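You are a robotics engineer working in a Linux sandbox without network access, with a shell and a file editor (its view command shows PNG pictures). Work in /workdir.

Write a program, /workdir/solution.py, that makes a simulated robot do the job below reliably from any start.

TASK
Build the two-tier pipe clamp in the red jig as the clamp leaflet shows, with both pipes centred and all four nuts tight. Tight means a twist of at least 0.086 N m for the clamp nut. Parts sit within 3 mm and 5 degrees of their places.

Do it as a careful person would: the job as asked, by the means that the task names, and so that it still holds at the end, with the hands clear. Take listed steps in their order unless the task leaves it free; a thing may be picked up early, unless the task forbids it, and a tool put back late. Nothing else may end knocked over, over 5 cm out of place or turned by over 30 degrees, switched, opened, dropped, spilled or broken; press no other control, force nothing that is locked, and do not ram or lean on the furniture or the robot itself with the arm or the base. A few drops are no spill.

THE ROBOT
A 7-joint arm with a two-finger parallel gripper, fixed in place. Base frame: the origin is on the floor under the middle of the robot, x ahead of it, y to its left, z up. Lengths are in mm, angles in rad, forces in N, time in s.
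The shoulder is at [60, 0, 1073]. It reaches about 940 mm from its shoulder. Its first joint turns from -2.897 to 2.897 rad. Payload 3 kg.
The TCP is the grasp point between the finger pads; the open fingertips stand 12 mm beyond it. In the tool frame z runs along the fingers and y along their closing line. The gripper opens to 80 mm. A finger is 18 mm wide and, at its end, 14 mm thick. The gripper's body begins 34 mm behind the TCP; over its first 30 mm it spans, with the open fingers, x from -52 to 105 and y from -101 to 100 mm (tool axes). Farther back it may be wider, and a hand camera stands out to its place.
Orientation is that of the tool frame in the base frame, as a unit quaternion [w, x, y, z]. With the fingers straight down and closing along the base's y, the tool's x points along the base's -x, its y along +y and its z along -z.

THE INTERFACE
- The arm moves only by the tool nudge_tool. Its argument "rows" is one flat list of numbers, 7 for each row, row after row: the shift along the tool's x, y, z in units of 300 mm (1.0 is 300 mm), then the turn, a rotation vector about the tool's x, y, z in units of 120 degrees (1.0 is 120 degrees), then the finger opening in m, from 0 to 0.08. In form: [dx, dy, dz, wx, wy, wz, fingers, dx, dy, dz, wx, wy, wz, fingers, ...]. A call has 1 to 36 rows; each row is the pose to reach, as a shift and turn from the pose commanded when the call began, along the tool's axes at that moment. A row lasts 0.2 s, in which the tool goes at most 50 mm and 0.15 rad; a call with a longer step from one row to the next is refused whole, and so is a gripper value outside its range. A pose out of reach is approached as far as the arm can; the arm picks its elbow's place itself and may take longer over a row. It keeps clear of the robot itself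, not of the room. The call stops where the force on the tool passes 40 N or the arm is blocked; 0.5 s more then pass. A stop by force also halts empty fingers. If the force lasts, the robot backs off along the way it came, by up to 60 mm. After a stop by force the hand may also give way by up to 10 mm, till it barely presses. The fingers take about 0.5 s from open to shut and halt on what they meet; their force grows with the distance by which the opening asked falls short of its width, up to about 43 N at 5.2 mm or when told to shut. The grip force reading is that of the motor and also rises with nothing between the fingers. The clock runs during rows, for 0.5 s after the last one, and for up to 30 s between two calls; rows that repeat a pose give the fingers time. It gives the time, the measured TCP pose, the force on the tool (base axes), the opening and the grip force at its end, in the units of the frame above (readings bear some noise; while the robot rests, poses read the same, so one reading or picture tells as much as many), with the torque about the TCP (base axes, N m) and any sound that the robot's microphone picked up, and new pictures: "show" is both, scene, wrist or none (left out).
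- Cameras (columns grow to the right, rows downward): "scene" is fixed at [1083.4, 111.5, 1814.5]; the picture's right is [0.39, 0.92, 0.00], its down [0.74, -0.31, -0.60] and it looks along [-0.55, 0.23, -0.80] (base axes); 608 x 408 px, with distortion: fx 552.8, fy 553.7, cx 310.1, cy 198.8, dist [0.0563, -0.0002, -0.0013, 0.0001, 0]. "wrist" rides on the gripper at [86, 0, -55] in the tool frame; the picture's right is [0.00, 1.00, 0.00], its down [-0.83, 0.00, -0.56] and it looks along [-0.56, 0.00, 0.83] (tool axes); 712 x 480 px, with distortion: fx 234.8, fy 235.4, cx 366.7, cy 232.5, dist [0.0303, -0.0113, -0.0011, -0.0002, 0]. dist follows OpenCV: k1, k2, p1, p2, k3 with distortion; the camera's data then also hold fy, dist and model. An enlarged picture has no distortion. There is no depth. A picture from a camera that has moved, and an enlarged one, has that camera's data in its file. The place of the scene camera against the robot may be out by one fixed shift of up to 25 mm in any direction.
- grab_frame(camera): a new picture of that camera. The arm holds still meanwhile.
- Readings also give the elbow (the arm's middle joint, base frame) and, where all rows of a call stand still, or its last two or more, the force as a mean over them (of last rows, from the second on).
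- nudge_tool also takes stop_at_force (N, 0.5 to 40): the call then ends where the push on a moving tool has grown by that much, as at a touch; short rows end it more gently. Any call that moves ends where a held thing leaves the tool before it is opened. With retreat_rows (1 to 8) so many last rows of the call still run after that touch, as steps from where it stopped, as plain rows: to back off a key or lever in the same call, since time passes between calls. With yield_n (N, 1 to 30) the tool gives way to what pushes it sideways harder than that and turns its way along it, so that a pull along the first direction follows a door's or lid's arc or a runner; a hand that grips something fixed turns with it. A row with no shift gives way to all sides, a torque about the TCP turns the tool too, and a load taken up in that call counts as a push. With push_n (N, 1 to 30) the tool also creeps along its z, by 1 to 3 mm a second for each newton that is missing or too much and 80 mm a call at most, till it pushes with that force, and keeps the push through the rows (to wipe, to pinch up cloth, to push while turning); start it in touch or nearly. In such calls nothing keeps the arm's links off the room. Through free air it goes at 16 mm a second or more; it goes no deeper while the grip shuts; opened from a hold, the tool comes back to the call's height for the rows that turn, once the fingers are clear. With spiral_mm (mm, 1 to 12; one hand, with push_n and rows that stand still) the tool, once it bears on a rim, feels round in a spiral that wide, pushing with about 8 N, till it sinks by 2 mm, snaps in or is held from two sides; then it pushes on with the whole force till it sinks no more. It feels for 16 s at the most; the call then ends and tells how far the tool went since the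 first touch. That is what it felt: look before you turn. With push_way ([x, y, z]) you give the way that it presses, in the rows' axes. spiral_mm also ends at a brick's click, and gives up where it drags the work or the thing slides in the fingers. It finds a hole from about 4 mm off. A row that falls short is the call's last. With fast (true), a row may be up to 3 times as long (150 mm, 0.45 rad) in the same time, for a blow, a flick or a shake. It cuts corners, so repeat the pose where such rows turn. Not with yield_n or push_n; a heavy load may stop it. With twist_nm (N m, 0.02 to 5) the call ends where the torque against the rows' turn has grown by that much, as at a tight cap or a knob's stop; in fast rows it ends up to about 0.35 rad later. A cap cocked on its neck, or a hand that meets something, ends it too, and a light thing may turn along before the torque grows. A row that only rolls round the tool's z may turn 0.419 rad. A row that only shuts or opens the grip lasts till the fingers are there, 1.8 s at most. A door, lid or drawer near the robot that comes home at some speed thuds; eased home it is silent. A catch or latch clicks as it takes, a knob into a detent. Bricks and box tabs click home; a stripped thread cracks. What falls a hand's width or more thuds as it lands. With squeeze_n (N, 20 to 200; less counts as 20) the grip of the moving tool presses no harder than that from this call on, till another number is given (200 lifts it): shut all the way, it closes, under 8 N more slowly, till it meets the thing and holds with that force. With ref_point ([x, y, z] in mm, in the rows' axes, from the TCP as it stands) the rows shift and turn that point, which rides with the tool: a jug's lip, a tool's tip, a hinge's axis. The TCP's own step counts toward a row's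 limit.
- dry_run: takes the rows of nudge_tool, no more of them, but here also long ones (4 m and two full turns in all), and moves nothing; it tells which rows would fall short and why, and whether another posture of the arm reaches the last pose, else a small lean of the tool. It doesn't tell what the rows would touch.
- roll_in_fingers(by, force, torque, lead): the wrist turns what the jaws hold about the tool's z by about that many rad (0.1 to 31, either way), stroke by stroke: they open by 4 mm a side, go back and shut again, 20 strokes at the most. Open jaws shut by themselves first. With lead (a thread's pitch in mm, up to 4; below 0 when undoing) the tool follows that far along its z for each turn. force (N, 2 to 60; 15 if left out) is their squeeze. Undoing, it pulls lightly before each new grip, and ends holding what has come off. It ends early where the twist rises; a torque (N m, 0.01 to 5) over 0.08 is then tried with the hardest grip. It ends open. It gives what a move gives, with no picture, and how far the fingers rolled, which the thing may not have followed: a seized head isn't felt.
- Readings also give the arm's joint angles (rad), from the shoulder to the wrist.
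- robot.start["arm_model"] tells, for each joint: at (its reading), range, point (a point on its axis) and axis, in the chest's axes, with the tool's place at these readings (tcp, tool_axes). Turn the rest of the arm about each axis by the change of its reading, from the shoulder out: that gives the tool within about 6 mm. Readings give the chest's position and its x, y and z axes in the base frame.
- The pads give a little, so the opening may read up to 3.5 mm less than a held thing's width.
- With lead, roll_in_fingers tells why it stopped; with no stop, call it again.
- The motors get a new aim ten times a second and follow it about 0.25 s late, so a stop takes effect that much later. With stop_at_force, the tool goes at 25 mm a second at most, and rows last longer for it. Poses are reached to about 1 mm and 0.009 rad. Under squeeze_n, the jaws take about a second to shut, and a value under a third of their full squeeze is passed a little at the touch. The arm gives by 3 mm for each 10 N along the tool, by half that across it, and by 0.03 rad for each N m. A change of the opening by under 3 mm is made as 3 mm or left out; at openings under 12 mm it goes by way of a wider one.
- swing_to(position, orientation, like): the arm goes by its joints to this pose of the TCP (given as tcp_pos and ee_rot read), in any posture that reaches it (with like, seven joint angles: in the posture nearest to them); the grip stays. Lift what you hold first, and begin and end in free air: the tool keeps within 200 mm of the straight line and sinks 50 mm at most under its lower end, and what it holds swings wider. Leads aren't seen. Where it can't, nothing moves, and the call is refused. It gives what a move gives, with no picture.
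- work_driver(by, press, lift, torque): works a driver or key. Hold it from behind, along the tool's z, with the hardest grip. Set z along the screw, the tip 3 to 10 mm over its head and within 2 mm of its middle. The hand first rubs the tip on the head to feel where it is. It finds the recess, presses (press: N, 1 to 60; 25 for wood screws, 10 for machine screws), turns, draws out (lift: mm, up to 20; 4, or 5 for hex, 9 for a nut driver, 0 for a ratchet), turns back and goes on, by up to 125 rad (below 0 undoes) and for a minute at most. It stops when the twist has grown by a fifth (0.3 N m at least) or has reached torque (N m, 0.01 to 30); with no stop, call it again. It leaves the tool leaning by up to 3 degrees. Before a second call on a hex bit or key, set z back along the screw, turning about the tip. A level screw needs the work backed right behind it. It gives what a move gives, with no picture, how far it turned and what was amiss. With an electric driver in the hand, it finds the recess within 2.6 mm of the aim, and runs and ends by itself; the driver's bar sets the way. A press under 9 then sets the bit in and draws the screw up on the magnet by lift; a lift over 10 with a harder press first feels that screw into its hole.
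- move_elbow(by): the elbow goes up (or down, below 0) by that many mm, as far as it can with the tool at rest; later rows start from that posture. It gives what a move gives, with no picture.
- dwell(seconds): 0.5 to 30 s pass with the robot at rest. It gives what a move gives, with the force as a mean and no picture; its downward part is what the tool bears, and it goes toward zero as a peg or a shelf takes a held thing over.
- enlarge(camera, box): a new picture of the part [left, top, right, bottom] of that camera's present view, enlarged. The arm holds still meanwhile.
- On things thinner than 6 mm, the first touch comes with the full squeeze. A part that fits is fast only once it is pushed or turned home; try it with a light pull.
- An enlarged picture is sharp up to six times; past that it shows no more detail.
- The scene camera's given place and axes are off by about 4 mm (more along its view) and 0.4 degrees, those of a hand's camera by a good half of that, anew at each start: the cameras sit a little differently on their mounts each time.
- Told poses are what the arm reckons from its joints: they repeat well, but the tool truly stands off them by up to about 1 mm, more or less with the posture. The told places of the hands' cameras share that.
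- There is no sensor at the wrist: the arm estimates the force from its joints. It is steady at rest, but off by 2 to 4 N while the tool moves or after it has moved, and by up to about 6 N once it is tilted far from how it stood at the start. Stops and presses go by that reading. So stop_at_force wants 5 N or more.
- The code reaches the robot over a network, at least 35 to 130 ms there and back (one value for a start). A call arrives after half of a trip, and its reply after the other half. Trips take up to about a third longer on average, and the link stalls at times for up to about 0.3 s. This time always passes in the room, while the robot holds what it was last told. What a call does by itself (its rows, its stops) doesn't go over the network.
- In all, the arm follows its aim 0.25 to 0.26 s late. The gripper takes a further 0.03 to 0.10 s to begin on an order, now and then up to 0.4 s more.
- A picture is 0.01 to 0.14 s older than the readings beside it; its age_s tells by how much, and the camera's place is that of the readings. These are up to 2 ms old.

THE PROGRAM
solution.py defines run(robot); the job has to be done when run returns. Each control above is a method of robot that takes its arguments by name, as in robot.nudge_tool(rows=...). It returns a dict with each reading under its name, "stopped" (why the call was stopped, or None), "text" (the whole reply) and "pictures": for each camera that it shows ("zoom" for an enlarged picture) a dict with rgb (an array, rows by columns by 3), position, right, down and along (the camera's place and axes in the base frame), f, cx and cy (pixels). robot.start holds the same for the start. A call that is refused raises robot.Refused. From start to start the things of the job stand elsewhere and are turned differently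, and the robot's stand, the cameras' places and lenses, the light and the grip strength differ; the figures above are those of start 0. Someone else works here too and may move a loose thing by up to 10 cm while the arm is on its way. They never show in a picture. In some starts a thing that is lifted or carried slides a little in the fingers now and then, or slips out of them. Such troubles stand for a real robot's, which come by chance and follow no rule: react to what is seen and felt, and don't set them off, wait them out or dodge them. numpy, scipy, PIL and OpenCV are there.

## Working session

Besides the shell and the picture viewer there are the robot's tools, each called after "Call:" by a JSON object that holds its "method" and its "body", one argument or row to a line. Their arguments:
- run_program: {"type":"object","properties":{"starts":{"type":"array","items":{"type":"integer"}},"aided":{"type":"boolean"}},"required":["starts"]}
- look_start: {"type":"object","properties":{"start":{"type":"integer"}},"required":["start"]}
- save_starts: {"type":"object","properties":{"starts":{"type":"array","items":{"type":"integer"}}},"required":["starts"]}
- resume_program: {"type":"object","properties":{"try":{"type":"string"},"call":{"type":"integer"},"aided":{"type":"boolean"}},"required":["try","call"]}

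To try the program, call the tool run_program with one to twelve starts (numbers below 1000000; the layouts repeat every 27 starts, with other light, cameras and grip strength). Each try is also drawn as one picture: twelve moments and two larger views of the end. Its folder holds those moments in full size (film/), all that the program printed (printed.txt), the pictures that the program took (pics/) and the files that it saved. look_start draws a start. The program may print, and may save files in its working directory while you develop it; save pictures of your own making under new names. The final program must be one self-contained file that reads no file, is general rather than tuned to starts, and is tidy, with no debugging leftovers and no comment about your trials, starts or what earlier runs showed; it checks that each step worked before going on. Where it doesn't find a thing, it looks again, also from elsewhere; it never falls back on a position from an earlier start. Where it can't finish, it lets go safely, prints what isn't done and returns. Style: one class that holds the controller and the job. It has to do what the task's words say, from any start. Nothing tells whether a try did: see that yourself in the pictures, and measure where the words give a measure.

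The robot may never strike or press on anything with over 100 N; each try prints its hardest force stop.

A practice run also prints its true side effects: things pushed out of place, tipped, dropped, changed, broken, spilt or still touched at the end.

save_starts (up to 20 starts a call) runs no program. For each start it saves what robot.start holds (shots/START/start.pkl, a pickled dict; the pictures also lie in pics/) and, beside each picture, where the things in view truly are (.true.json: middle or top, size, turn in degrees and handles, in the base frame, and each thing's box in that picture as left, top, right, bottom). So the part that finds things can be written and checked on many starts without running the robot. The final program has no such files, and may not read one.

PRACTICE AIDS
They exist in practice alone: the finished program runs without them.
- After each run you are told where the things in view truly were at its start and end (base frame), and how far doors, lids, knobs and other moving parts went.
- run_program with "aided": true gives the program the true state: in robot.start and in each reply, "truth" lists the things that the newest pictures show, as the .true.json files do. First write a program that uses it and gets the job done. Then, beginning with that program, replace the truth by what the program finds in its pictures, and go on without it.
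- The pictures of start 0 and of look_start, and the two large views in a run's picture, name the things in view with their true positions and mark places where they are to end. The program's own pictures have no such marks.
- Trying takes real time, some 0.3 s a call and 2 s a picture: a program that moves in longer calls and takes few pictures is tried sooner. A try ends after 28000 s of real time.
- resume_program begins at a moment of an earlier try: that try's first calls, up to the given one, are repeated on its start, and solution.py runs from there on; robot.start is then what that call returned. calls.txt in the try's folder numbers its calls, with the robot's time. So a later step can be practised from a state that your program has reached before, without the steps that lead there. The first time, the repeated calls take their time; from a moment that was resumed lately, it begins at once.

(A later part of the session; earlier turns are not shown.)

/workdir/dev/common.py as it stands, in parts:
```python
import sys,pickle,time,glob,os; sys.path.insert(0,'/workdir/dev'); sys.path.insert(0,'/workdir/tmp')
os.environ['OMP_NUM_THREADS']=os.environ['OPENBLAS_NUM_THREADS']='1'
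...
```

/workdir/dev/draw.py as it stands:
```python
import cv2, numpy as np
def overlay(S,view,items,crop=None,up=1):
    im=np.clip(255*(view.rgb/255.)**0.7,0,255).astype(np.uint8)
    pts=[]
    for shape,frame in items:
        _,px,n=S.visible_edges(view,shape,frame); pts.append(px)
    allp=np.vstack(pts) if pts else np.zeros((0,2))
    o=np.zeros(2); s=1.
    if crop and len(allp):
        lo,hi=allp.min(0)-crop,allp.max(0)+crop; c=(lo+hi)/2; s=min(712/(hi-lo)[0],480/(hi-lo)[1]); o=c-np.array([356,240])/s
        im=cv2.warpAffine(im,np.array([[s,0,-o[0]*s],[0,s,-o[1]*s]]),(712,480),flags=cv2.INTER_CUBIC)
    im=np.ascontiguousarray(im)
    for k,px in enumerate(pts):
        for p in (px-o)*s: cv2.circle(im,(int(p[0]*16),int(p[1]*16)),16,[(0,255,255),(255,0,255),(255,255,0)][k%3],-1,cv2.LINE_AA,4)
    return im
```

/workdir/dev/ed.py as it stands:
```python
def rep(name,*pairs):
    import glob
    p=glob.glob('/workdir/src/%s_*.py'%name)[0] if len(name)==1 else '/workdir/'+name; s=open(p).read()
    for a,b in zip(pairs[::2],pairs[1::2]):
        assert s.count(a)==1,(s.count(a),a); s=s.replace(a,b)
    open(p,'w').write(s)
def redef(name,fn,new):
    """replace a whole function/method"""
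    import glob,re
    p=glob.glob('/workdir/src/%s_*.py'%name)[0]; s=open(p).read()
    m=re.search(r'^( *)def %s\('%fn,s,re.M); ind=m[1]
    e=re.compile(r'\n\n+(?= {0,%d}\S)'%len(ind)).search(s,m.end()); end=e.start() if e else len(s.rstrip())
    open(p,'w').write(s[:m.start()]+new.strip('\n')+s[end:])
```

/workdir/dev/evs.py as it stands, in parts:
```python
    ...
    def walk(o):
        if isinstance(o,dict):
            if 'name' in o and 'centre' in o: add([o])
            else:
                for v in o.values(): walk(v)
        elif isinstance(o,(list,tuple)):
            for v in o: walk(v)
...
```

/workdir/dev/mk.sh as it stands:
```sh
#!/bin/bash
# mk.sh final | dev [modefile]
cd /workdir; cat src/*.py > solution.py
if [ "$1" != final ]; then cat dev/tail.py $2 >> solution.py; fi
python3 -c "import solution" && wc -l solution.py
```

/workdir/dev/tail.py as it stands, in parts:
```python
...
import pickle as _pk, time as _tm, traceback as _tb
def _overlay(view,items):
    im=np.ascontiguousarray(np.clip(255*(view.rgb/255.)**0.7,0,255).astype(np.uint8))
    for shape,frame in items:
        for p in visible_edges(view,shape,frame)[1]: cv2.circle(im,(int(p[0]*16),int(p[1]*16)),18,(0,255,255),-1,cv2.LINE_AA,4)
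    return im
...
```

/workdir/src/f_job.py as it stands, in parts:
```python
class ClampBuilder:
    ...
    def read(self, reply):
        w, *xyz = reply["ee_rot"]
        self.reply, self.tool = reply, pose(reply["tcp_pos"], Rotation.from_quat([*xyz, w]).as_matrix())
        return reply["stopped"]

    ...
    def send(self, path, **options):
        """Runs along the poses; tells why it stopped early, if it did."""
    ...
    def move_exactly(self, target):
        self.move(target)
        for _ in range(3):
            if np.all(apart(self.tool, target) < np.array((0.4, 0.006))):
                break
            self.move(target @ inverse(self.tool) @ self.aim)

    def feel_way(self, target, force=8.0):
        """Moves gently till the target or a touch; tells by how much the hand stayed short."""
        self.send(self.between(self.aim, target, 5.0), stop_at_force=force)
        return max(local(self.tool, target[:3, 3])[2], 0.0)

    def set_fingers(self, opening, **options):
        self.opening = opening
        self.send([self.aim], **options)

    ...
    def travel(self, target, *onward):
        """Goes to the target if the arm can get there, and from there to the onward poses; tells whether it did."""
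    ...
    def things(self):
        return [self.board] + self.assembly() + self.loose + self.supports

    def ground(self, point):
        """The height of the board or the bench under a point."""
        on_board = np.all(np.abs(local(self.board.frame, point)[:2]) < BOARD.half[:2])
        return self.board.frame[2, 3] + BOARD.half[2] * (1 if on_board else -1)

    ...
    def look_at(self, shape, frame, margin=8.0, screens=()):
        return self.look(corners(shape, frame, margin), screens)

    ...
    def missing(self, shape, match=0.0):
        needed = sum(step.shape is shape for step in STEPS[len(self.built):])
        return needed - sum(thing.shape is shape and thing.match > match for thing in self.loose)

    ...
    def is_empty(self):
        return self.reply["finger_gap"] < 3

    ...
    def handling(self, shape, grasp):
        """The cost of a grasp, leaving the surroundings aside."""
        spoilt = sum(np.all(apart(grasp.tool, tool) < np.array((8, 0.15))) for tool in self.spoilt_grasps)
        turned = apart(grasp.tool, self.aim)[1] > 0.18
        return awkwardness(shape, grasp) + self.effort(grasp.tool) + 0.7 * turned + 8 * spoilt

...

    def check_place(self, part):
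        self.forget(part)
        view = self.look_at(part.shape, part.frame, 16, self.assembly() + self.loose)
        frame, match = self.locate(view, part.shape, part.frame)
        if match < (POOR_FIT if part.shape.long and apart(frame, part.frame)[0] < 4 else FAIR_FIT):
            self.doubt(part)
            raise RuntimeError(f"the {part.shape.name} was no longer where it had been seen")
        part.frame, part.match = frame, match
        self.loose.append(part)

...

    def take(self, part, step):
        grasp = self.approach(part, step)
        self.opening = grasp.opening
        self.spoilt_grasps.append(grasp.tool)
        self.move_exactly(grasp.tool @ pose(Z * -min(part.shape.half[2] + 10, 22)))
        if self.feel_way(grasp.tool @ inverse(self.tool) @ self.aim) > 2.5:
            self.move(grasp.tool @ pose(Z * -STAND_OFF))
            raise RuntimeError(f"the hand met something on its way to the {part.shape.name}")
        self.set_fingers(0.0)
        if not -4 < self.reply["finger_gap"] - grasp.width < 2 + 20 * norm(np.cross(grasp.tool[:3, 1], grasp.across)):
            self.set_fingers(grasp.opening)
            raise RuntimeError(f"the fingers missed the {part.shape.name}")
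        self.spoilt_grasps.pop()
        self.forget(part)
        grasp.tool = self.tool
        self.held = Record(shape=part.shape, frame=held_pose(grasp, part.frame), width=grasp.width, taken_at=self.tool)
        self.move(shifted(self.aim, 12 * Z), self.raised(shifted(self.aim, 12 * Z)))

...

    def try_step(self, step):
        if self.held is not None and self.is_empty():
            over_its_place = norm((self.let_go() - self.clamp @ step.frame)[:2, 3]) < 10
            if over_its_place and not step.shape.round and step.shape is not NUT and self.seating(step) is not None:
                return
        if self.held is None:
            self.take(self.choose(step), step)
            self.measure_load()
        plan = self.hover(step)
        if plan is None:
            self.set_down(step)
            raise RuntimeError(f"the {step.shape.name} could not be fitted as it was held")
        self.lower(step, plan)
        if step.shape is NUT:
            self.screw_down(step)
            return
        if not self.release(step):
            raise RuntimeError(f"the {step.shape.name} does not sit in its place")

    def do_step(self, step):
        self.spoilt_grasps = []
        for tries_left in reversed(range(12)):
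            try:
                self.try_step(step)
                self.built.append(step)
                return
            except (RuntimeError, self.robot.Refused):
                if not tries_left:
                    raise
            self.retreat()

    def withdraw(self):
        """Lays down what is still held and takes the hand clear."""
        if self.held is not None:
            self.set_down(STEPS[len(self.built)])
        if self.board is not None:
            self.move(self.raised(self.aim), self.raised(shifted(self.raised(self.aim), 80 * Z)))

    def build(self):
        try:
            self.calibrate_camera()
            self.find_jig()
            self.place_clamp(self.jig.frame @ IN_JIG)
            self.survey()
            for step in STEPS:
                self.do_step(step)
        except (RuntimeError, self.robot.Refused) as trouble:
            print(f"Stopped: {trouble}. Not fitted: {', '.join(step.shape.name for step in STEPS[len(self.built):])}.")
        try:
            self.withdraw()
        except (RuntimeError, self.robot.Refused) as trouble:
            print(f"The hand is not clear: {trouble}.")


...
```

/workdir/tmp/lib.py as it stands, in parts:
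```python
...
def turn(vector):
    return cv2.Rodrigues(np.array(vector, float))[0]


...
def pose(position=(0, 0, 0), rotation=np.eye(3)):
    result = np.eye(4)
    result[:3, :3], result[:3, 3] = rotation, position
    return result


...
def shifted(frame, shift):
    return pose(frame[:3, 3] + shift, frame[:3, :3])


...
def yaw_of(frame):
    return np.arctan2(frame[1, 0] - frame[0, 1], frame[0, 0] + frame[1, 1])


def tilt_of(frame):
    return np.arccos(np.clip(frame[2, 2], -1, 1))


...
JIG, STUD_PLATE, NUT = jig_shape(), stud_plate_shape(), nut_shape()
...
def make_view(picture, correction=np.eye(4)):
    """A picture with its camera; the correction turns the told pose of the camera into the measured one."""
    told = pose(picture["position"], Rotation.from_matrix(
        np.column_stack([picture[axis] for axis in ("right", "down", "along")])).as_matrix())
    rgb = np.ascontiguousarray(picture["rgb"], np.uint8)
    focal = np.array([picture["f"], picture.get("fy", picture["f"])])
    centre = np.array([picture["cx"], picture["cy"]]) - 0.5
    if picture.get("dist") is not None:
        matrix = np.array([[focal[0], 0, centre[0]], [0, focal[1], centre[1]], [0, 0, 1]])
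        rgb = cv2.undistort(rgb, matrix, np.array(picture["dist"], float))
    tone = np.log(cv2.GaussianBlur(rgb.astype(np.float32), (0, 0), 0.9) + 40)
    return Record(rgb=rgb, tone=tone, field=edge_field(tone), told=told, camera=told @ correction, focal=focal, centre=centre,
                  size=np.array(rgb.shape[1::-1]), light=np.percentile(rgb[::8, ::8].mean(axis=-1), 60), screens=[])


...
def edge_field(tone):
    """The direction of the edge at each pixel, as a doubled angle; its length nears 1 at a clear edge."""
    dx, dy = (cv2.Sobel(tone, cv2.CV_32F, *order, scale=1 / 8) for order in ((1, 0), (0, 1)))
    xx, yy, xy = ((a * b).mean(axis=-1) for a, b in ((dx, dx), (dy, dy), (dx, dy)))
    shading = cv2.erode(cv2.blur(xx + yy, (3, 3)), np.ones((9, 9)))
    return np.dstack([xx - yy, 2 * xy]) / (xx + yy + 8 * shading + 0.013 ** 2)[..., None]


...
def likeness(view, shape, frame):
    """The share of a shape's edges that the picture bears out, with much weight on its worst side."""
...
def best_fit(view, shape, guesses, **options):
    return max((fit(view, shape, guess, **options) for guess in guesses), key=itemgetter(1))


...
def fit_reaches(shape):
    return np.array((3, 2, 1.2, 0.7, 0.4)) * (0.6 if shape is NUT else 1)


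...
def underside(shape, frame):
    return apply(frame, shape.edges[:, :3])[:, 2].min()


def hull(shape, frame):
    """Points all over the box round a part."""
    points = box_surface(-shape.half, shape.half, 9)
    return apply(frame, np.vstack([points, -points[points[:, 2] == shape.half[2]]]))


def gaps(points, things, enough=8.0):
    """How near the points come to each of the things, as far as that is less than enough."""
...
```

```bash
cd /workdir && ls dev runs | tr '\n' ' ' | cut -c1-3000; echo; cat runs/011*/printed.txt | cut -c1-260 | tail -30; grep -h TEXT runs/025_start115/log.txt | cut -c1-260 | head -8; grep -h "best_fit nut\|roll_in" runs/025_start115/log.txt | sed -E 's/ +/ /g; s/\{.*\}//' | cut -c1-200 | tail -26
```

```text
dev: base.py collect.py common.py det1.py det2.py det3.py draw.py ed.py evs.py exp.py exp1.py exp2.py exp2h.py exp3.py fake.py fingercal.py fitgeo.py flip.py geo.py lg.sh m_dry.py m_faults.py m_faults2.py m_first.py m_survey.py mk.sh mont.py nuts.py plans.py refit.py show.py showv.py t1.py t2.py t3.py t4.py t5.py t6.py t7.py t8.py tail.py tmp6.py truthrel.py vs.py why.py  runs: 002_start1 004_start1 005_start1 006_start0 006_start10 006_start3 007_start2 008_start2 009_start2 010_start2 011_start2 012_start0 012_start1 012_start10 012_start11 012_start2 012_start3 012_start4 012_start5 012_start6 012_start7 012_start8 012_start9 013_start12 013_start13 013_start14 013_start15 013_start16 013_start17 013_start18 013_start19 013_start20 013_start21 013_start22 013_start23 014_start24 014_start25 014_start26 015_start15 016_start0 016_start12 016_start13 016_start15 016_start3 016_start8 017_start0 017_start12 017_start13 017_start15 017_start2 017_start3 017_start4 017_start8 018_start0 018_start1 018_start10 018_start11 018_start2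 018_start3 018_start4 018_start5 018_start6 018_start7 018_start8 018_start9 019_start54 019_start55 019_start56 019_start57 019_start60 019_start61 019_start63 019_start64 019_start67 019_start68 019_start72 019_start79 020_start63 021_start106 021_start84 021_start85 021_start86 021_start89 021_start90 021_start92 021_start93 021_start95 021_start96 021_start97 021_start99 022_start84 023_start100 023_start101 023_start102 023_start103 023_start104 023_start105 023_start107 023_start84 023_start94 023_start98 024_start100 024_start101 024_start102 024_start108 024_start109 024_start110 024_start94 024_start98 025_start111 025_start112 025_start113 025_start114 025_start115 025_start116 025_start117 025_start118 

 492.7    TEXT ['fingers rolled: 15.708']
 542.5    TEXT ['fingers rolled: 14.504']
 606.2    TEXT ['fingers rolled: 0.035']
 640.0    TEXT ['fingers rolled: 15.708']
 689.3    TEXT ['fingers rolled: 14.416']
 754.2    TEXT ['fingers rolled: 0.035']
 795.4    TEXT ['fingers rolled: 15.708']
 844.7    TEXT ['fingers rolled: 14.434']
 492.7 call roll_in_fingers  -> t 541.4 tcp [249.7, 515.6, 872.8] F [3.0, -2.1, -1.8] T [0.24, 0.51, 0.15] gap 26.4 q7 1.6
 541.4 v137 best_fit nut m0.70 d [-0.8 0.2 -0.7] a1.2 at [249.4 515.7 862.2] y-112.8 t0.4
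 542.5 call roll_in_fingers  -> the twist at the wrist rose to the torque asked for t 605.2 tcp [250.5, 515.1, 870.1] F [1.0, -2.2, -1.5] T [0.35, 0.22, 0.14] gap 26.4 q7 -0.272
 605.2 v138 best_fit nut m0.71 d [ 0.2 -0.8 -2.1] a0.7 at [250.3 514.9 858.1] y6.7 t0.1
 606.2 call roll_in_fingers  -> the twist at the wrist rose to the torque asked for t 616.8 tcp [250.5, 515.0, 868.9] F [2.3, -2.2, 0.6] T [0.31, 0.25, 0.16] gap 26.4 q7 -0.239
 616.8 v139 best_fit nut m0.73 d [ 0. -0.9 -0.8] a1.2 at [250.2 514.8 858.2] y5.4 t0.1
 640.0 call roll_in_fingers  -> t 688.3 tcp [154.4, 459.9, 873.6] F [2.4, -1.4, -2.6] T [0.14, 0.37, 0.23] gap 26.4 q7 0.826
 688.3 v144 best_fit nut m0.68 d [ 0.2 -0.1 -0.7] a1.4 at [154. 459.7 862.3] y-54.3 t0.8
 689.3 call roll_in_fingers  -> the twist at the wrist rose to the torque asked for t 753.1 tcp [154.9, 460.6, 869.3] F [3.2, -2.6, -1.8] T [0.4, 0.42, 0.19] gap 26.4 q7 -1.175
 753.1 v145 best_fit nut m0.73 d [ 0. -0. -0.2] a0.9 at [155. 460.2 858.5] y66.8 t0.4
 754.2 call roll_in_fingers  -> the twist at the wrist rose to the torque asked for t 764.7 tcp [154.1, 460.9, 869.3] F [2.9, -0.1, -2.3] T [0.1, 0.36, 0.03] gap 26.4 q7 -1.14
 764.7 v146 best_fit nut m0.73 d [ 0.5 -0.2 -0.4] a1.8 at [154.7 460.3 858.3] y66.2 t0.4
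 795.4 call roll_in_fingers  -> t 843.7 tcp [254.0, 470.0, 873.4] F [2.9, -1.9, -0.8] T [0.29, 0.37, 0.12] gap 26.4 q7 1.712
 843.7 v151 best_fit nut m0.72 d [-1. 0.2 -1. ] a0.5 at [254.3 469.9 861.9] y-175.5 t0.4
 844.7 call roll_in_fingers  -> the twist at the wrist rose to the torque asked for t 908.8 tcp [254.4, 470.4, 869.5] F [3.0, -2.7, -2.1] T [0.32, 0.41, 0.12] gap 27.6 q7 -0.215
 908.8 v152 best_fit nut m0.63 d [ 0.1 -0.5 -1.5] a0.7 at [254.3 471.3 857.5] y-57.7 t0.9
 909.8 call roll_in_fingers  -> the twist at the wrist rose to the torque asked for t 934.3 tcp [254.2, 469.4, 869.3] F [3.3, -0.6, -1.5] T [0.07, 0.43, 0.14] gap 27.6 q7 -1.157
 934.3 v153 best_fit nut m0.72 d [ 0.7 -0.5 -0.8] a2.2 at [253.8 469.5 858. ] y1.8 t0.3
 961.7 v156 best_fit nut m0.66 d [0. 0. 0.] a0.0 at [-0.1 -0.4 10.7] y-30.0 t179.6
 967.8 call roll_in_fingers  -> t 1016.8 tcp [151.4, 505.7, 874.1] F [2.9, -2.0, -2.1] T [0.26, 0.46, 0.1] gap 26.4 q7 0.922
1016.8 v158 best_fit nut m0.65 d [-1. 0.1 -1.3] a0.8 at [150.7 505.5 862.1] y-115.3 t0.4
1017.8 call roll_in_fingers  -> the twist at the wrist rose to the torque asked for t 1081.3 tcp [151.2, 505.5, 869.6] F [1.8, -2.9, -2.4] T [0.24, 0.41, 0.17] gap 27.6 q7 -0.963
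1081.3 v159 best_fit nut m0.72 d [ 0.1 -0.6 -0.5] a1.4 at [151.3 505.3 858.4] y2.9 t0.4
1082.4 call roll_in_fingers  -> the twist at the wrist rose to the torque asked for t 1093.2 tcp [151.0, 505.6, 869.7] F [2.6, -1.2, -1.5] T [0.12, 0.4, 0.14] gap 26.4 q7 -0.956
1093.2 v160 best_fit nut m0.73 d [ 0.2 -0.8 -0.8] a1.5 at [151.1 505.2 858.3] y2.7 t0.3
```

```bash
cd /workdir && dev/mk.sh final && awk 'length>120{print FILENAME": "FNR": "$0}' src/*.py; python3 -m pyflakes solution.py 2>&1 | head; python3 - <<'EOF'
import ast,re,collections
s=open('/workdir/solution.py').read(); t=ast.parse(s)
names=set()
for n in ast.walk(t):
    if isinstance(n,ast.FunctionDef): names.add(n.name); names|={a.arg for a in n.args.args}
    if isinstance(n,ast.Name) and isinstance(n.ctx,ast.Store): names.add(n.id)
    if isinstance(n,ast.Attribute) and isinstance(n.ctx,ast.Store): names.add(n.attr)
    if isinstance(n,(ast.Import,ast.ImportFrom)): names|={(a.asname or a.name) for a in n.names}
print([n for n in names if len(re.findall(r'\b%s\b'%n,s))<2])
for f in ast.walk(t):
    if isinstance(f,ast.FunctionDef):
        st={n.id for n in ast.walk(f) if isinstance(n,ast.Name) and isinstance(n.ctx,ast.Store)}|{a.arg for a in f.args.args}
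        ld={n.id for n in ast.walk(f) if isinstance(n,ast.Name) and isinstance(n.ctx,ast.Load)}
        if st-ld-{'_','self'}: print(f.name,st-ld)
EOF
cat src/a_geometry.py; sed -n 1,60p src/b_shapes.py; sed -n 110,222p src/d_search.py; sed -n 258,280p src/f_job.py
```

```text
1616 solution.py
src/c_vision.py: 14:     return Record(rgb=rgb, tone=tone, field=edge_field(tone), told=told, camera=told @ correction, focal=focal, centre=centre,
src/f_job.py: 280:         """Fits a loose part. Nuts and pipes tell their distance poorly, so they are rather taken to touch the ground."""
src/f_job.py: 493:         for least, grasp in sorted(((self.handling(part.shape, option), option) for option in options), key=itemgetter(0)):
src/f_job.py: 528:                     quarter_turns_left, drop = (tilt > 0.8) + 1.0 * (tilt > 1.9), underside(shape, tool @ grip) - spot[2]
src/f_job.py: 620:         drop = gaps(hull(step.shape, frame), self.things(), underside(step.shape, frame) - self.ground(frame[:3, 3])).min()
src/f_job.py: 650:         if short > (1.5 if shape is STUD_PLATE else 2.5) and not shape.round and shape is not NUT and not self.is_empty():
python3.13: No module named pyflakes
['__init__', 'tilt_of']
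"""Builds the two-tier pipe clamp in the red jig.

Every part is located by fitting its edges to enlarged pictures of the hand camera: where it lies, how it sits in
the fingers, and where it has ended. Lengths are in mm and angles in rad; poses are 4 x 4 matrices.
"""
from contextlib import suppress
from functools import lru_cache
from itertools import count, product
from operator import attrgetter, itemgetter
from types import SimpleNamespace as Record

import cv2
import numpy as np
from scipy import ndimage, optimize, signal
from scipy.spatial.transform import Rotation

X, Y, Z = np.eye(3)
CORNERS = np.array(list(product((1, -1), repeat=3)))


# ---------------------------------------------------------------- poses

def turn(vector):
    return cv2.Rodrigues(np.array(vector, float))[0]


def turn_vector(rotation):
    return Rotation.from_matrix(rotation).as_rotvec()


def pose(position=(0, 0, 0), rotation=np.eye(3)):
    result = np.eye(4)
    result[:3, :3], result[:3, 3] = rotation, position
    return result


def inverse(frame):
    return pose(-frame[:3, :3].T @ frame[:3, 3], frame[:3, :3].T)


def apply(frame, points):
    return np.asarray(points, float) @ frame[:3, :3].T + frame[:3, 3]


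def local(frame, points):
    return (np.asarray(points, float) - frame[:3, 3]) @ frame[:3, :3]


def shifted(frame, shift):
    return pose(frame[:3, 3] + shift, frame[:3, :3])


def norm(vectors):
    return np.sqrt(np.sum(np.square(vectors), axis=-1))


def unit(vectors):
    return vectors / np.maximum(norm(vectors), 1e-9)[..., None]


def wrap(angle, period=2 * np.pi):
    return (angle + period / 2) % period - period / 2


def yaw_of(frame):
    return np.arctan2(frame[1, 0] - frame[0, 1], frame[0, 0] + frame[1, 1])


def tilt_of(frame):
    return np.arccos(np.clip(frame[2, 2], -1, 1))


def apart(a, b):
    """Distance and angle between two poses."""
    return norm(a[:3, 3] - b[:3, 3]), np.arccos(np.clip((np.sum(a[:3, :3] * b[:3, :3]) - 1) / 2, -1, 1))


def swing(source, target):
    """The shortest rotation that takes one direction to another."""
    axis = np.cross(source, target)
    return turn(unit(axis) * np.arctan2(norm(axis), source @ target))


# ---------------------------------------------------------------- shapes of the parts, each about its middle

def box_distance(points, middle, half):
    excess = np.abs(points - middle) - half
    return norm(np.maximum(excess, 0)) + np.minimum(excess.max(axis=-1), 0)


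def rod_distance(points, middle, radius, half, axis=2):
    offset = points - middle
    side, end = norm(np.delete(offset, axis, axis=-1)) - radius, np.abs(offset[..., axis]) - half
    return np.hypot(np.maximum(side, 0), np.maximum(end, 0)) + np.minimum(np.maximum(side, end), 0)


def quarter(points):
    return np.concatenate([np.abs(points[..., :2]), points[..., 2:]], axis=-1)


def line(a, b, step=2.5):
    """Samples of an edge: each row holds a point and the edge's direction there."""
    a, b = np.array(a, float), np.array(b, float)
    samples = max(1, int(norm(b - a) / step))
    share = (np.arange(samples)[:, None] + 0.5) / samples
    return np.hstack([a + share * (b - a), np.tile(unit(b - a), (samples, 1))])


def arc(middle, radius, u=X, v=Y, span=2 * np.pi, samples=24):
    angle = (np.arange(samples)[:, None] + 0.5) / samples * span
    return np.hstack([middle + radius * (np.cos(angle) * u + np.sin(angle) * v), np.cos(angle) * v - np.sin(angle) * u])


def mirrored(edges):
    """Edges given for one quarter of a part, completed to the whole."""
    return np.vstack([edge * np.tile([x, y, 1], 2) for edge in edges for x, y in product((1, -1), repeat=2)])


def make_shape(name, colour, half, edges, distance, **more):
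    """half: half sizes; distance: signed distance from the surface; rods: round lengths, seen by their outline;
    face: height of the edges that show best from above; period: the turn about z after which it looks the same;
    sided: whether it has an upper side; round: whether it looks the same however it is rolled about x;
    grips: rows of point, closing line, width and cost."""
    shape = dict(rods=[], face=half[2], period=np.pi, sided=True, round=False, long=max(half) > 40, grips=[])
    return Record(name=name, colour=colour, half=np.array(half, float), edges=edges, distance=distance,
                  **{**shape, **more})


def altered(record, **changes):
    return Record(**{**vars(record), **changes})


def bar_shape(name, colour, height, groove=0.0):
    """A half shell with its groove upward, or a flat plate."""
    top = height / 2
    edges = [line((14.85, 34.85, -top), (14.85, 34.85, top))]
    for z, start in ((top - 0.15, groove), (0.15 - top, 0)):
        edges += [line((0, 34.85, z), (15, 34.85, z)), line((14.85, start, z), (14.85, 35, z), 2.4),
                  arc((0, STUD_Y, z), 5.65, Y, X, np.pi, 12)]
    if groove:
        edges += [line((0, groove, top), (15, groove, top)), arc((15, 0, top), groove, Y, -Z, np.pi / 2, 7)]

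    def distance(points):
        scores.append(cv2.matchTemplate(field, stencil / len(points), cv2.TM_CCORR))
    best = np.max(scores, axis=0)
    peaks = np.argwhere((best == ndimage.maximum_filter(best, 15)) & (best > 0.22))
    matches = []
    for peak in sorted(map(tuple, peaks), key=lambda peak: -best[peak])[:most]:
        slant = np.eye(3) if flat or shape is not NUT else swing(Z, unit(eye - grid[peak]))
        yaw = yaws[np.argmax([score[peak] for score in scores])]
        matches.append(pose(grid[peak] - Z * face, slant @ turn(Z * yaw) @ lie))
    return [snap(view, shape, match) for match in matches] if shape.long else matches


OVERTURNED, ON_SIDE, LEANING = turn(Y * np.pi), turn(Y * np.pi / 2), turn(Y * 0.9)


def upright(shape, frame, up=Z):
    """Of the poses in which a part looks the same, the one whose z is nearest to up."""
    if shape.round:
        return frame @ pose(rotation=turn(X * np.arctan2(-up @ frame[:3, 1], up @ frame[:3, 2])))
    return frame if shape.sided or frame[:3, 2] @ up > 0 else frame @ pose(rotation=OVERTURNED)


def levelled(frame):
    """The nearest pose that has one of its axes plumb."""
    axis = frame[:3, np.abs(frame[2, :3]).argmax()]
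    return pose(frame[:3, 3], swing(axis * np.sign(axis[2]), Z) @ frame[:3, :3])


def other_way_up(view, shape, frame):
    """Whether the shading of a half shell shows a groove where this pose has none, or the reverse."""
    facing = unit(local(frame, view.camera[:3, 3]))[2]
    middle = level_grid((-10, -12), (11, 13), 1, shape.half[2] * np.sign(facing))
    shade = np.median(sample(view.tone, project(view, apply(frame, middle))).mean(axis=-1), axis=1)
    return abs(facing) > 0.4 and (np.std(signal.detrend(shade)) > 0.014) != (facing > 0)


def fit_leaning(view, shape, rough, lies):
    """Fits a part that may lean in any direction; the stud plate is first fitted by its base alone."""
    reaches, axes = fit_reaches(shape), [turn(Z * (yaw_of(rough) + k * np.pi / 4)) @ X for k in range(8)]
    if shape is STUD_PLATE:
        reaches, sight, foot = (9, 6, 4, *reaches), unit(view.camera[:3, 3] - rough[:3, 3]), Z * -shape.half[2]
        starts = [shifted(rough, sight * rise) @ pose(X * x) for rise, x in product((0, 12, 24), (0, 12, -12))]
        base = best_fit(view, STUD_BASE, starts, reaches=reaches)[0]
        starts = [pose(apply(base, foot), turn(lean) @ base[:3, :3]) @ pose(-foot)
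                  for lean in [0 * X] + [axis * 0.1 for axis in axes]]
    else:
        angle = 0.5 if shape is NUT else 0.3
        starts = [pose(rough[:3, 3], turn(axis * angle) @ lie[:3, :3]) for lie in lies for axis in axes]
    return fit(view, shape, best_fit(view, shape, starts + [rough], reaches=reaches)[0], reaches=fit_reaches(shape))


def settle(view, shape, guess):
    """Fits a part from a rough guess: it may lie the other way up, higher or lower, or lean on something."""
    reaches = fit_reaches(shape)
    guess, sight = upright(shape, guess), unit(view.camera[:3, 3] - guess[:3, 3])
    other = OVERTURNED if shape is GREEN or shape is BLACK else turn(Z * np.pi / 6) if shape is NUT else None
    lies = [guess, snap(view, shape, guess)]
    if other is not None:
        lies.append(snap(view, shape, guess @ pose(rotation=other)))
    starts = [levelled(shifted(lie, sight * rise)) for lie in lies[1:] for rise in (0, -9, 9)]
    if shape.long:
        starts = [snap(view, shape, start) for start in starts]
    level = best_fit(view, shape, starts + [levelled(guess)], slack=LEVEL, reaches=reaches)
    leaning = best_fit(view, shape, [level[0]] + lies, reaches=reaches)
    least, enough = (0.05, FAIR_FIT) if shape is STUD_PLATE else (0.12, GOOD_FIT)
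    if least < leaning[1] and max(level[1], leaning[1]) < enough and not shape.round:
        leaning = fit_leaning(view, shape, leaning[0], lies[1:])
    level = best_fit(view, shape, [level[0], levelled(upright(shape, leaning[0]))], slack=LEVEL, reaches=reaches)
    lean = apart(upright(shape, leaning[0]), levelled(upright(shape, leaning[0])))[1]
    frame, match = leaning if leaning[1] > level[1] + (0.06 if lean * shape.half.max() > 2.8 else 0.25) else level
    if other is OVERTURNED and other_way_up(view, shape, frame):
        frame, match = fit(view, shape, frame @ pose(rotation=other), LEVEL, reaches)
    return upright(shape, frame), match


def fit_reaches(shape):
    return np.array((3, 2, 1.2, 0.7, 0.4)) * (0.6 if shape is NUT else 1)


def at_height(view, frame, height):
    """The pose at another height that the camera sees in the same direction."""
    return pose(on_level(view, project(view, frame[:3, 3]), height), frame[:3, :3])


CELL, MAP_HALF = 2.0, np.array((640, 440))


def clutter_heights(views, board, things):
    """A map about the board of how high unknown things may stand over the bench, going by their outlines.

    Bare ground is what is plain and joins the board. Whatever stands behind the board may rise like a propped sheet.
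    """
    cells = level_grid(-MAP_HALF, MAP_HALF, CELL, -BOARD.half[2])
    outside = (np.abs(cells[..., :2]) - BOARD.half[:2]).max(axis=-1)
    seen, unknown = np.zeros((2, *outside.shape), bool)
    for view in views:
        busy = cv2.dilate((norm(cv2.GaussianBlur(view.field, (0, 0), 1.5)) > 0.45).astype(np.uint8), np.ones((5, 5)))
        for thing in things:
            outline = project(view, apply(thing.frame, CORNERS * (thing.shape.half + (8, 8, 0))))
            cv2.fillConvexPoly(busy, cv2.convexHull(outline.astype(np.int32)), 0)
        pixels = project(view, apply(board, cells))
        shown = in_picture(view, pixels)
        plain = shown & ((sample(busy, pixels) == 0) | (outside < 12))
        labels, _ = ndimage.label(ndimage.binary_opening(plain, iterations=2))
        seen |= shown
        unknown |= shown & ~np.isin(labels, labels[(outside < 0) & (labels > 0)])
    unknown = ndimage.binary_opening((unknown | ~seen) & (outside > 0), iterations=3)
    depth = ndimage.distance_transform_edt(unknown) * CELL
    heights = np.minimum(8 + depth, np.where(cells[..., 1] < -BOARD.half[1], 10, 70)) * unknown
    behind = ndimage.binary_opening(unknown, iterations=8) & (cells[..., 1] > BOARD.half[1])
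    sheet = ndimage.grey_closing(np.maximum.accumulate(ndimage.maximum_filter(behind, (9, 13))), (1, 90))
    return np.maximum(heights, np.minimum(2.2 * CELL * np.cumsum(sheet, axis=0), 280))


            board, board_match = board_around(whole, frame)
            if match > FAIR_FIT and board_match > 0.35:
                self.jig, self.board = thing_at(JIG, frame), thing_at(BOARD, board)
                if local(board, self.shoulder)[1] > 0:
                    self.board.frame = board @ pose(rotation=turn(Z * np.pi))
                return True
        return False

    def missing(self, shape, match=0.0):
        needed = sum(step.shape is shape for step in STEPS[len(self.built):])
        return needed - sum(thing.shape is shape and thing.match > match for thing in self.loose)

    def rivals(self, shape, frame):
        """The known things that take up the room which a part in this pose would need."""
        core = apply(frame, shape.edges[:, :3] * ((0.8, 0.8, 1) if shape is STUD_PLATE else (0.8, 0.6, 0.5)))
        return [thing for thing in self.loose + self.assembly()[2:]
                if np.mean(box_distance(local(thing.frame, core), 0, thing.shape.half) < 0) > 0.25]

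    def explained(self, shape, frame, match=GOOD_FIT):
        return any(thing.match >= match for thing in self.rivals(shape, frame))

    def locate(self, view, shape, guess):
        """Fits a loose part. Nuts and pipes tell their distance poorly, so they are rather taken to touch the ground."""
```

```bash
cd /workdir && cat > tmp/e2.py <<'EOF'
import sys; sys.path.insert(0,'/workdir/dev')
from ed import *
rep('a','''def tilt_of(frame):
    return np.arccos(np.clip(frame[2, 2], -1, 1))


''','')
rep('c','''    return Record(rgb=rgb, tone=tone, field=edge_field(tone), told=told, camera=told @ correction, focal=focal, centre=centre,
                  size=np.array(rgb.shape[1::-1]), light=np.percentile(rgb[::8, ::8].mean(axis=-1), 60), screens=[])''',
'''    return Record(rgb=rgb, tone=tone, field=edge_field(tone), light=np.percentile(rgb[::8, ::8].mean(axis=-1), 60),
                  told=told, camera=told @ correction, focal=focal, centre=centre, size=np.array(rgb.shape[1::-1]),
                  screens=[])''',
'''    """A picture with its camera; the correction turns the told pose of the camera into the measured one."""''',
'''    """A picture with its camera. The correction turns the told pose of the camera into the measured one;
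    screens are the things that may hide others in it."""''')
rep('f','''"""Fits a loose part. Nuts and pipes tell their distance poorly, so they are rather taken to touch the ground."""''',
'''"""Fits a loose part. Nuts and pipes tell their distance poorly, so a pose on the ground is preferred."""''',
'''        for least, grasp in sorted(((self.handling(part.shape, option), option) for option in options), key=itemgetter(0)):
''','''        options = [(self.handling(part.shape, option), option) for option in options]
        for least, grasp in sorted(options, key=itemgetter(0)):
''',
'''                    quarter_turns_left, drop = (tilt > 0.8) + 1.0 * (tilt > 1.9), underside(shape, tool @ grip) - spot[2]
''','''                    quarter_turns_left = int(tilt > 0.8) + int(tilt > 1.9)
                    drop = underside(shape, tool @ grip) - spot[2]
''',
'''        drop = gaps(hull(step.shape, frame), self.things(), underside(step.shape, frame) - self.ground(frame[:3, 3])).min()
''','''        over_ground = underside(step.shape, frame) - self.ground(frame[:3, 3])
        drop = gaps(hull(step.shape, frame), self.things(), over_ground).min()
''',
'''        if short > (1.5 if shape is STUD_PLATE else 2.5) and not shape.round and shape is not NUT and not self.is_empty():
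''','''        caught = short > (1.5 if shape is STUD_PLATE else 2.5) and not self.is_empty()
        if caught and not shape.round and shape is not NUT:
''',
'''            except (RuntimeError, self.robot.Refused):
                if not tries_left:
                    raise
''','''            except (RuntimeError, self.robot.Refused) as trouble:
                if not tries_left:
                    raise
                print(f"Going for the {step.shape.name} again: {trouble}.")
''',
'''                self.do_step(step)
        except''','''                self.do_step(step)
            print("The clamp is built and its four nuts are tight.")
        except''',
'''    def try_step(self, step):
''','''    def try_step(self, step):
        """Takes a part, fits it and checks it, going on from whatever the hand holds."""
''',
'''    def take(self, part, step):
''','''    def take(self, part, step):
        """Grips a part, checks its width between the fingers and lifts it."""
''',
'''    def check_place(self, part):
''','''    def check_place(self, part):
        """Measures a loose part anew, since it may have been moved."""
''',
'''    def missing(self, shape, match=0.0):
''','''    def missing(self, shape, match=0.0):
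        """How many more parts of a kind are needed than have been seen with this likeness."""
''')
EOF
python3 tmp/e2.py; sed -i 's/^def _overlay/def tilt_of(f): return np.arccos(np.clip(f[2,2],-1,1))\ndef _overlay/' dev/tail.py; echo 'def tilt_of(f): return np.arccos(np.clip(f[2,2],-1,1))' >> dev/common.py
cat > dev/m_recheck.py <<'EOF'
MAXSET,MAXREAL=20,14000
def MODE(b,log):
    screw=b.screw_down; at=[]
    def screw2(step):
        g=b.held.frame; screw(step); at.append((b.tool,g,step))
    b.screw_down=screw2
    b.build()
    def see(g):
        nut=b.tool@g; v=b.look_at(NUT,nut,10)
        s,m=best_fit(v,NUT,[shifted(nut,Z*r)@pose(rotation=turn(Z*a)) for r in(0,-2,2) for a in(0,.3,-.3)],slack=(.3,.3,10,.01,.01,.3),reaches=fit_reaches(NUT))
        return round(np.degrees(yaw_of(s))%60,1)
    for tool,g,step in at:
        b.travel(shifted(tool,25*Z),tool); b.move_exactly(shifted(tool,10*Z)); b.feel_way(tool); y0=see(g)
        b.set_fingers(0.); T=[b.reply['ft_torque'][2]]; base=b.aim
        for a in np.arange(1,9)*.02:
            b.send([base@pose(rotation=turn(Z*a))]*3); T.append(b.reply['ft_torque'][2])
            if abs(T[-1]-T[0])>.12: break
        b.send([base]*2); b.set_fingers(27.); print('nut yaw',y0,see(g),'T',T)
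    b.withdraw()
EOF
dev/mk.sh dev dev/m_recheck.py; awk 'length>120' src/*.py
```

```text
1723 solution.py
```

Call:
{"method": "run_program", "body": {
  "starts": [119,121,122,126]
}}

```text
start 119: the program ran to its end; ended at 1043 s after 641 calls; force stops 0; side effects: none; picture: runs/026_start119/film.png
truly, at the start (base frame, mm): red clamp jig middle [384.0, 426.0, 760.0], turned -7.0 degrees; stud plate middle [397.0, 535.0, 807.0], turned -7.0 degrees; green half shell middle [236.0, 333.0, 759.0], turned -7.0 degrees; green half shell middle [155.0, 562.0, 759.0], turned 171.0 degrees; thick steel pipe middle [370.0, 312.0, 761.0], turned -97.0 degrees; green half shell middle [117.0, 348.0, 759.0], turned -7.0 degrees; green half shell middle [249.0, 437.0, 759.0], turned -7.0 degrees; gold spacer plate middle [504.0, 300.0, 759.0], turned -7.0 degrees; gold spacer plate middle [564.0, 293.0, 759.0], turned -7.0 degrees; black half shell middle [137.0, 460.0, 757.0], turned -93.0 degrees; black half shell middle [94.0, 558.0, 753.0], turned -2.0 degrees; thin steel pipe middle [586.0, 512.0, 758.0], turned 83.0 degrees; black half shell middle [262.0, 542.0, 757.0], turned -7.0 degrees; black half shell middle [202.0, 549.0, 757.0], turned -7.0 degrees; silver cover plate middle [516.0, 400.0, 760.0], turned -7.0 degrees; silver cover plate middle [576.0, 392.0, 760.0], turned -7.0 degrees
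truly, at the end (base frame, mm): red clamp jig middle [384.0, 426.0, 760.0], turned -7.0 degrees; stud plate middle [383.0, 425.0, 815.0], turned -8.0 degrees; green half shell middle [333.0, 431.0, 782.0], turned -7.0 degrees; green half shell middle [433.0, 419.0, 782.0], turned 173.0 degrees; thick steel pipe middle [384.0, 425.0, 791.0], turned -97.0 degrees; green half shell middle [433.0, 419.0, 802.0], turned -7.0 degrees; green half shell middle [333.0, 431.0, 802.0], turned -7.0 degrees; gold spacer plate middle [333.0, 433.0, 814.0], turned -7.0 degrees; gold spacer plate middle [433.0, 418.0, 814.0], turned -7.0 degrees; black half shell middle [334.0, 432.0, 824.0], turned -7.0 degrees; black half shell middle [433.0, 419.0, 824.0], turned -7.0 degrees; thin steel pipe middle [384.0, 426.0, 831.0], turned 83.0 degrees; black half shell middle [333.0, 432.0, 840.0], turned -8.0 degrees; black half shell middle [434.0, 419.0, 840.0], turned -7.0 degrees; silver cover plate middle [334.0, 432.0, 851.0], turned -8.0 degrees; silver cover plate middle [433.0, 419.0, 851.0], turned -9.0 degrees
Going for the nut again: the nut could not be fitted as it was held.
The clamp is built and its four nuts are tight.
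nut yaw 52.6 52.5 T [0.05, 0.24]
nut yaw 52.3 50.1 T [0.25, 0.28, 0.3, 0.31, 0.36, 0.44]
nut yaw 49.6 49.5 T [0.12, 0.25]
nut yaw 49.5 48.2 T [0.24, 0.36, 0.34, 0.31, 0.29, 0.26, 0.27, 0.3, 0.28]
built 19 real 3642 ['17:staged']

start 121: the program ran to its end; ended at 1483 s after 759 calls; force stops 0; side effects: none; picture: runs/026_start121/film.png
truly, at the start (base frame, mm): red clamp jig middle [416.0, 558.0, 760.0], turned -47.0 degrees; stud plate middle [497.0, 632.0, 807.0], turned -47.0 degrees; green half shell middle [225.0, 570.0, 759.0], turned -94.0 degrees; green half shell middle [93.0, 742.0, 750.0], turned -125.0 degrees; thick steel pipe middle [332.0, 480.0, 761.0], turned -138.0 degrees; green half shell middle [162.0, 670.0, 759.0], turned -47.0 degrees; green half shell middle [321.0, 653.0, 759.0], turned -47.0 degrees; gold spacer plate middle [427.0, 384.0, 759.0], turned -47.0 degrees; gold spacer plate middle [468.0, 340.0, 759.0], turned -47.0 degrees; black half shell middle [187.0, 802.0, 748.0], turned 113.0 degrees; black half shell middle [336.0, 837.0, 757.0], turned -16.0 degrees; thin steel pipe middle [626.0, 493.0, 758.0], turned 43.0 degrees; black half shell middle [398.0, 725.0, 757.0], turned -47.0 degrees; black half shell middle [357.0, 769.0, 757.0], turned -47.0 degrees; silver cover plate middle [500.0, 452.0, 760.0], turned -47.0 degrees; silver cover plate middle [541.0, 408.0, 760.0], turned -47.0 degrees
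truly, at the end (base frame, mm): red clamp jig middle [416.0, 557.0, 760.0], turned -47.0 degrees; stud plate middle [416.0, 557.0, 815.0], turned -48.0 degrees; green half shell middle [382.0, 594.0, 782.0], turned -47.0 degrees; green half shell middle [450.0, 520.0, 782.0], turned 133.0 degrees; thick steel pipe middle [416.0, 557.0, 791.0], turned 43.0 degrees; green half shell middle [449.0, 521.0, 802.0], turned -47.0 degrees; green half shell middle [382.0, 594.0, 802.0], turned -47.0 degrees; gold spacer plate middle [381.0, 594.0, 814.0], turned -47.0 degrees; gold spacer plate middle [450.0, 520.0, 814.0], turned -47.0 degrees; black half shell middle [450.0, 521.0, 824.0], turned 133.0 degrees; black half shell middle [382.0, 593.0, 824.0], turned -47.0 degrees; thin steel pipe middle [416.0, 557.0, 831.0], turned 43.0 degrees; black half shell middle [381.0, 594.0, 840.0], turned -47.0 degrees; black half shell middle [450.0, 520.0, 840.0], turned -47.0 degrees; silver cover plate middle [382.0, 593.0, 851.0], turned -47.0 degrees; silver cover plate middle [451.0, 520.0, 851.0], turned -47.0 degrees
Going for the nut again: the nut could not be fitted as it was held.
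Going for the nut again: the nut did not run down its stud.
Going for the nut again: stopped in row 6: the held thing left the tool; the commanded pose is now the measured one.
Going for the nut again: the nut could not be fitted as it was held.
Going for the nut again: the nut could not be fitted as it was held.
The clamp is built and its four nuts are tight.
nut yaw 11.3 10.2 T [0.14, 0.2, 0.28]
nut yaw 13.9 12.1 T [-0.02, 0.06, 0.15]
nut yaw 9.9 9.2 T [0.1, 0.27]
nut yaw 10.4 9.5 T [-0.05, 0.19]
built 19 real 6242 ['15:staged', '15:the nut did not run down its stud', '15:slip', '15:staged', '17:staged']

start 122: the program ran to its end; ended at 1137 s after 654 calls; force stops 0; side effects: none; picture: runs/026_start122/film.png
truly, at the start (base frame, mm): red clamp jig middle [306.0, 437.0, 760.0], turned -4.0 degrees; stud plate middle [313.0, 547.0, 807.0], turned -4.0 degrees; green half shell middle [163.0, 337.0, 759.0], turned -4.0 degrees; green half shell middle [103.0, 341.0, 759.0], turned -4.0 degrees; thick steel pipe middle [298.0, 323.0, 761.0], turned -94.0 degrees; green half shell middle [44.0, 346.0, 759.0], turned -4.0 degrees; green half shell middle [171.0, 442.0, 759.0], turned -4.0 degrees; gold spacer plate middle [433.0, 318.0, 759.0], turned -4.0 degrees; gold spacer plate middle [493.0, 314.0, 759.0], turned -4.0 degrees; black half shell middle [37.0, 514.0, 757.0], turned -142.0 degrees; black half shell middle [-38.0, 402.0, 748.0], turned -27.0 degrees; thin steel pipe middle [503.0, 534.0, 758.0], turned 86.0 degrees; black half shell middle [178.0, 547.0, 757.0], turned -4.0 degrees; black half shell middle [118.0, 551.0, 757.0], turned -4.0 degrees; silver cover plate middle [440.0, 418.0, 760.0], turned -4.0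 degrees; silver cover plate middle [500.0, 414.0, 760.0], turned -4.0 degrees
truly, at the end (base frame, mm): red clamp jig middle [306.0, 437.0, 760.0], turned -4.0 degrees; stud plate middle [306.0, 437.0, 815.0], turned -4.0 degrees; green half shell middle [256.0, 441.0, 782.0], turned -5.0 degrees; green half shell middle [356.0, 433.0, 782.0], turned -5.0 degrees; thick steel pipe middle [305.0, 437.0, 791.0], turned 85.0 degrees; green half shell middle [355.0, 432.0, 802.0], turned -5.0 degrees; green half shell middle [256.0, 441.0, 802.0], turned -5.0 degrees; gold spacer plate middle [256.0, 440.0, 814.0], turned -3.0 degrees; gold spacer plate middle [355.0, 432.0, 814.0], turned -4.0 degrees; black half shell middle [257.0, 440.0, 824.0], turned 176.0 degrees; black half shell middle [356.0, 432.0, 824.0], turned 176.0 degrees; thin steel pipe middle [307.0, 436.0, 831.0], turned -94.0 degrees; black half shell middle [257.0, 440.0, 840.0], turned -5.0 degrees; black half shell middle [356.0, 432.0, 840.0], turned -5.0 degrees; silver cover plate middle [256.0, 441.0, 851.0], turned -4.0 degrees; silver cover plate middle [356.0, 433.0, 851.0], turned -4.0 degrees
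Going for the nut again: the nut could not be fitted as it was held.
The clamp is built and its four nuts are tight.
nut yaw 57.3 55.0 T [0.17, 0.35]
nut yaw 55.3 54.1 T [0.32, 0.46]
nut yaw 51.5 50.9 T [0.14, 0.38]
nut yaw 51.6 50.8 T [0.35, 0.57]
built 19 real 3696 ['16:staged']

start 126: the program ran to its end; ended at 1230 s after 765 calls; force stops 0; side effects: none; picture: runs/026_start126/film.png
truly, at the start (base frame, mm): red clamp jig middle [377.0, 609.0, 760.0], turned -2.0 degrees; stud plate middle [379.0, 719.0, 807.0], turned -2.0 degrees; green half shell middle [239.0, 503.0, 759.0], turned -2.0 degrees; green half shell middle [14.0, 519.0, 750.0], turned 54.0 degrees; thick steel pipe middle [374.0, 495.0, 761.0], turned -92.0 degrees; green half shell middle [119.0, 506.0, 759.0], turned -2.0 degrees; green half shell middle [241.0, 608.0, 759.0], turned -2.0 degrees; gold spacer plate middle [509.0, 496.0, 759.0], turned -2.0 degrees; gold spacer plate middle [569.0, 494.0, 759.0], turned -2.0 degrees; black half shell middle [101.0, 739.0, 757.0], turned -44.0 degrees; black half shell middle [165.0, 595.0, 757.0], turned -160.0 degrees; thin steel pipe middle [569.0, 714.0, 758.0], turned 89.0 degrees; black half shell middle [244.0, 713.0, 757.0], turned -2.0 degrees; black half shell middle [184.0, 715.0, 757.0], turned -2.0 degrees; silver cover plate middle [511.0, 596.0, 760.0], turned -2.0 degrees; silver cover plate middle [571.0, 594.0, 760.0], turned -2.0 degrees
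truly, at the end (base frame, mm): red clamp jig middle [377.0, 610.0, 760.0], turned -2.0 degrees; stud plate middle [377.0, 609.0, 815.0], turned -2.0 degrees; green half shell middle [327.0, 610.0, 782.0], turned -2.0 degrees; green half shell middle [427.0, 607.0, 782.0], turned -2.0 degrees; thick steel pipe middle [377.0, 608.0, 791.0], turned -92.0 degrees; green half shell middle [427.0, 607.0, 802.0], turned 0.0 degrees; green half shell middle [326.0, 610.0, 802.0], turned -2.0 degrees; gold spacer plate middle [326.0, 610.0, 814.0], turned -2.0 degrees; gold spacer plate middle [427.0, 608.0, 814.0], turned -2.0 degrees; black half shell middle [427.0, 608.0, 824.0], turned 179.0 degrees; black half shell middle [327.0, 610.0, 824.0], turned 179.0 degrees; thin steel pipe middle [376.0, 609.0, 831.0], turned -91.0 degrees; black half shell middle [326.0, 610.0, 840.0], turned -2.0 degrees; black half shell middle [426.0, 608.0, 840.0], turned -1.0 degrees; silver cover plate middle [327.0, 610.0, 851.0], turned -2.0 degrees; silver cover plate middle [427.0, 608.0, 851.0], turned -1.0 degrees
Going for the thin pipe again: the thin pipe could not be fitted as it was held.
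Going for the silver cover plate again: stopped in row 4: the held thing left the tool; the commanded pose is now the measured one.
Going for the silver cover plate again: stopped in row 4: the held thing left the tool; the commanded pose is now the measured one.
Going for the nut again: the nut could not be fitted as it was held.
The clamp is built and its four nuts are tight.
nut yaw 58.4 54.8 T [-0.14, -0.09, -0.1, -0.03, -0.1, -0.07, -0.07, 0.05]
nut yaw 58.5 57.3 T [-0.16, -0.04, 0.0]
nut yaw 54.3 54.6 T [-0.16, -0.03]
nut yaw 54.8 53.9 T [-0.17, -0.1, -0.06, -0.04]
built 19 real 4219 ['10:staged', '13:slip', '13:slip', '18:staged']
```

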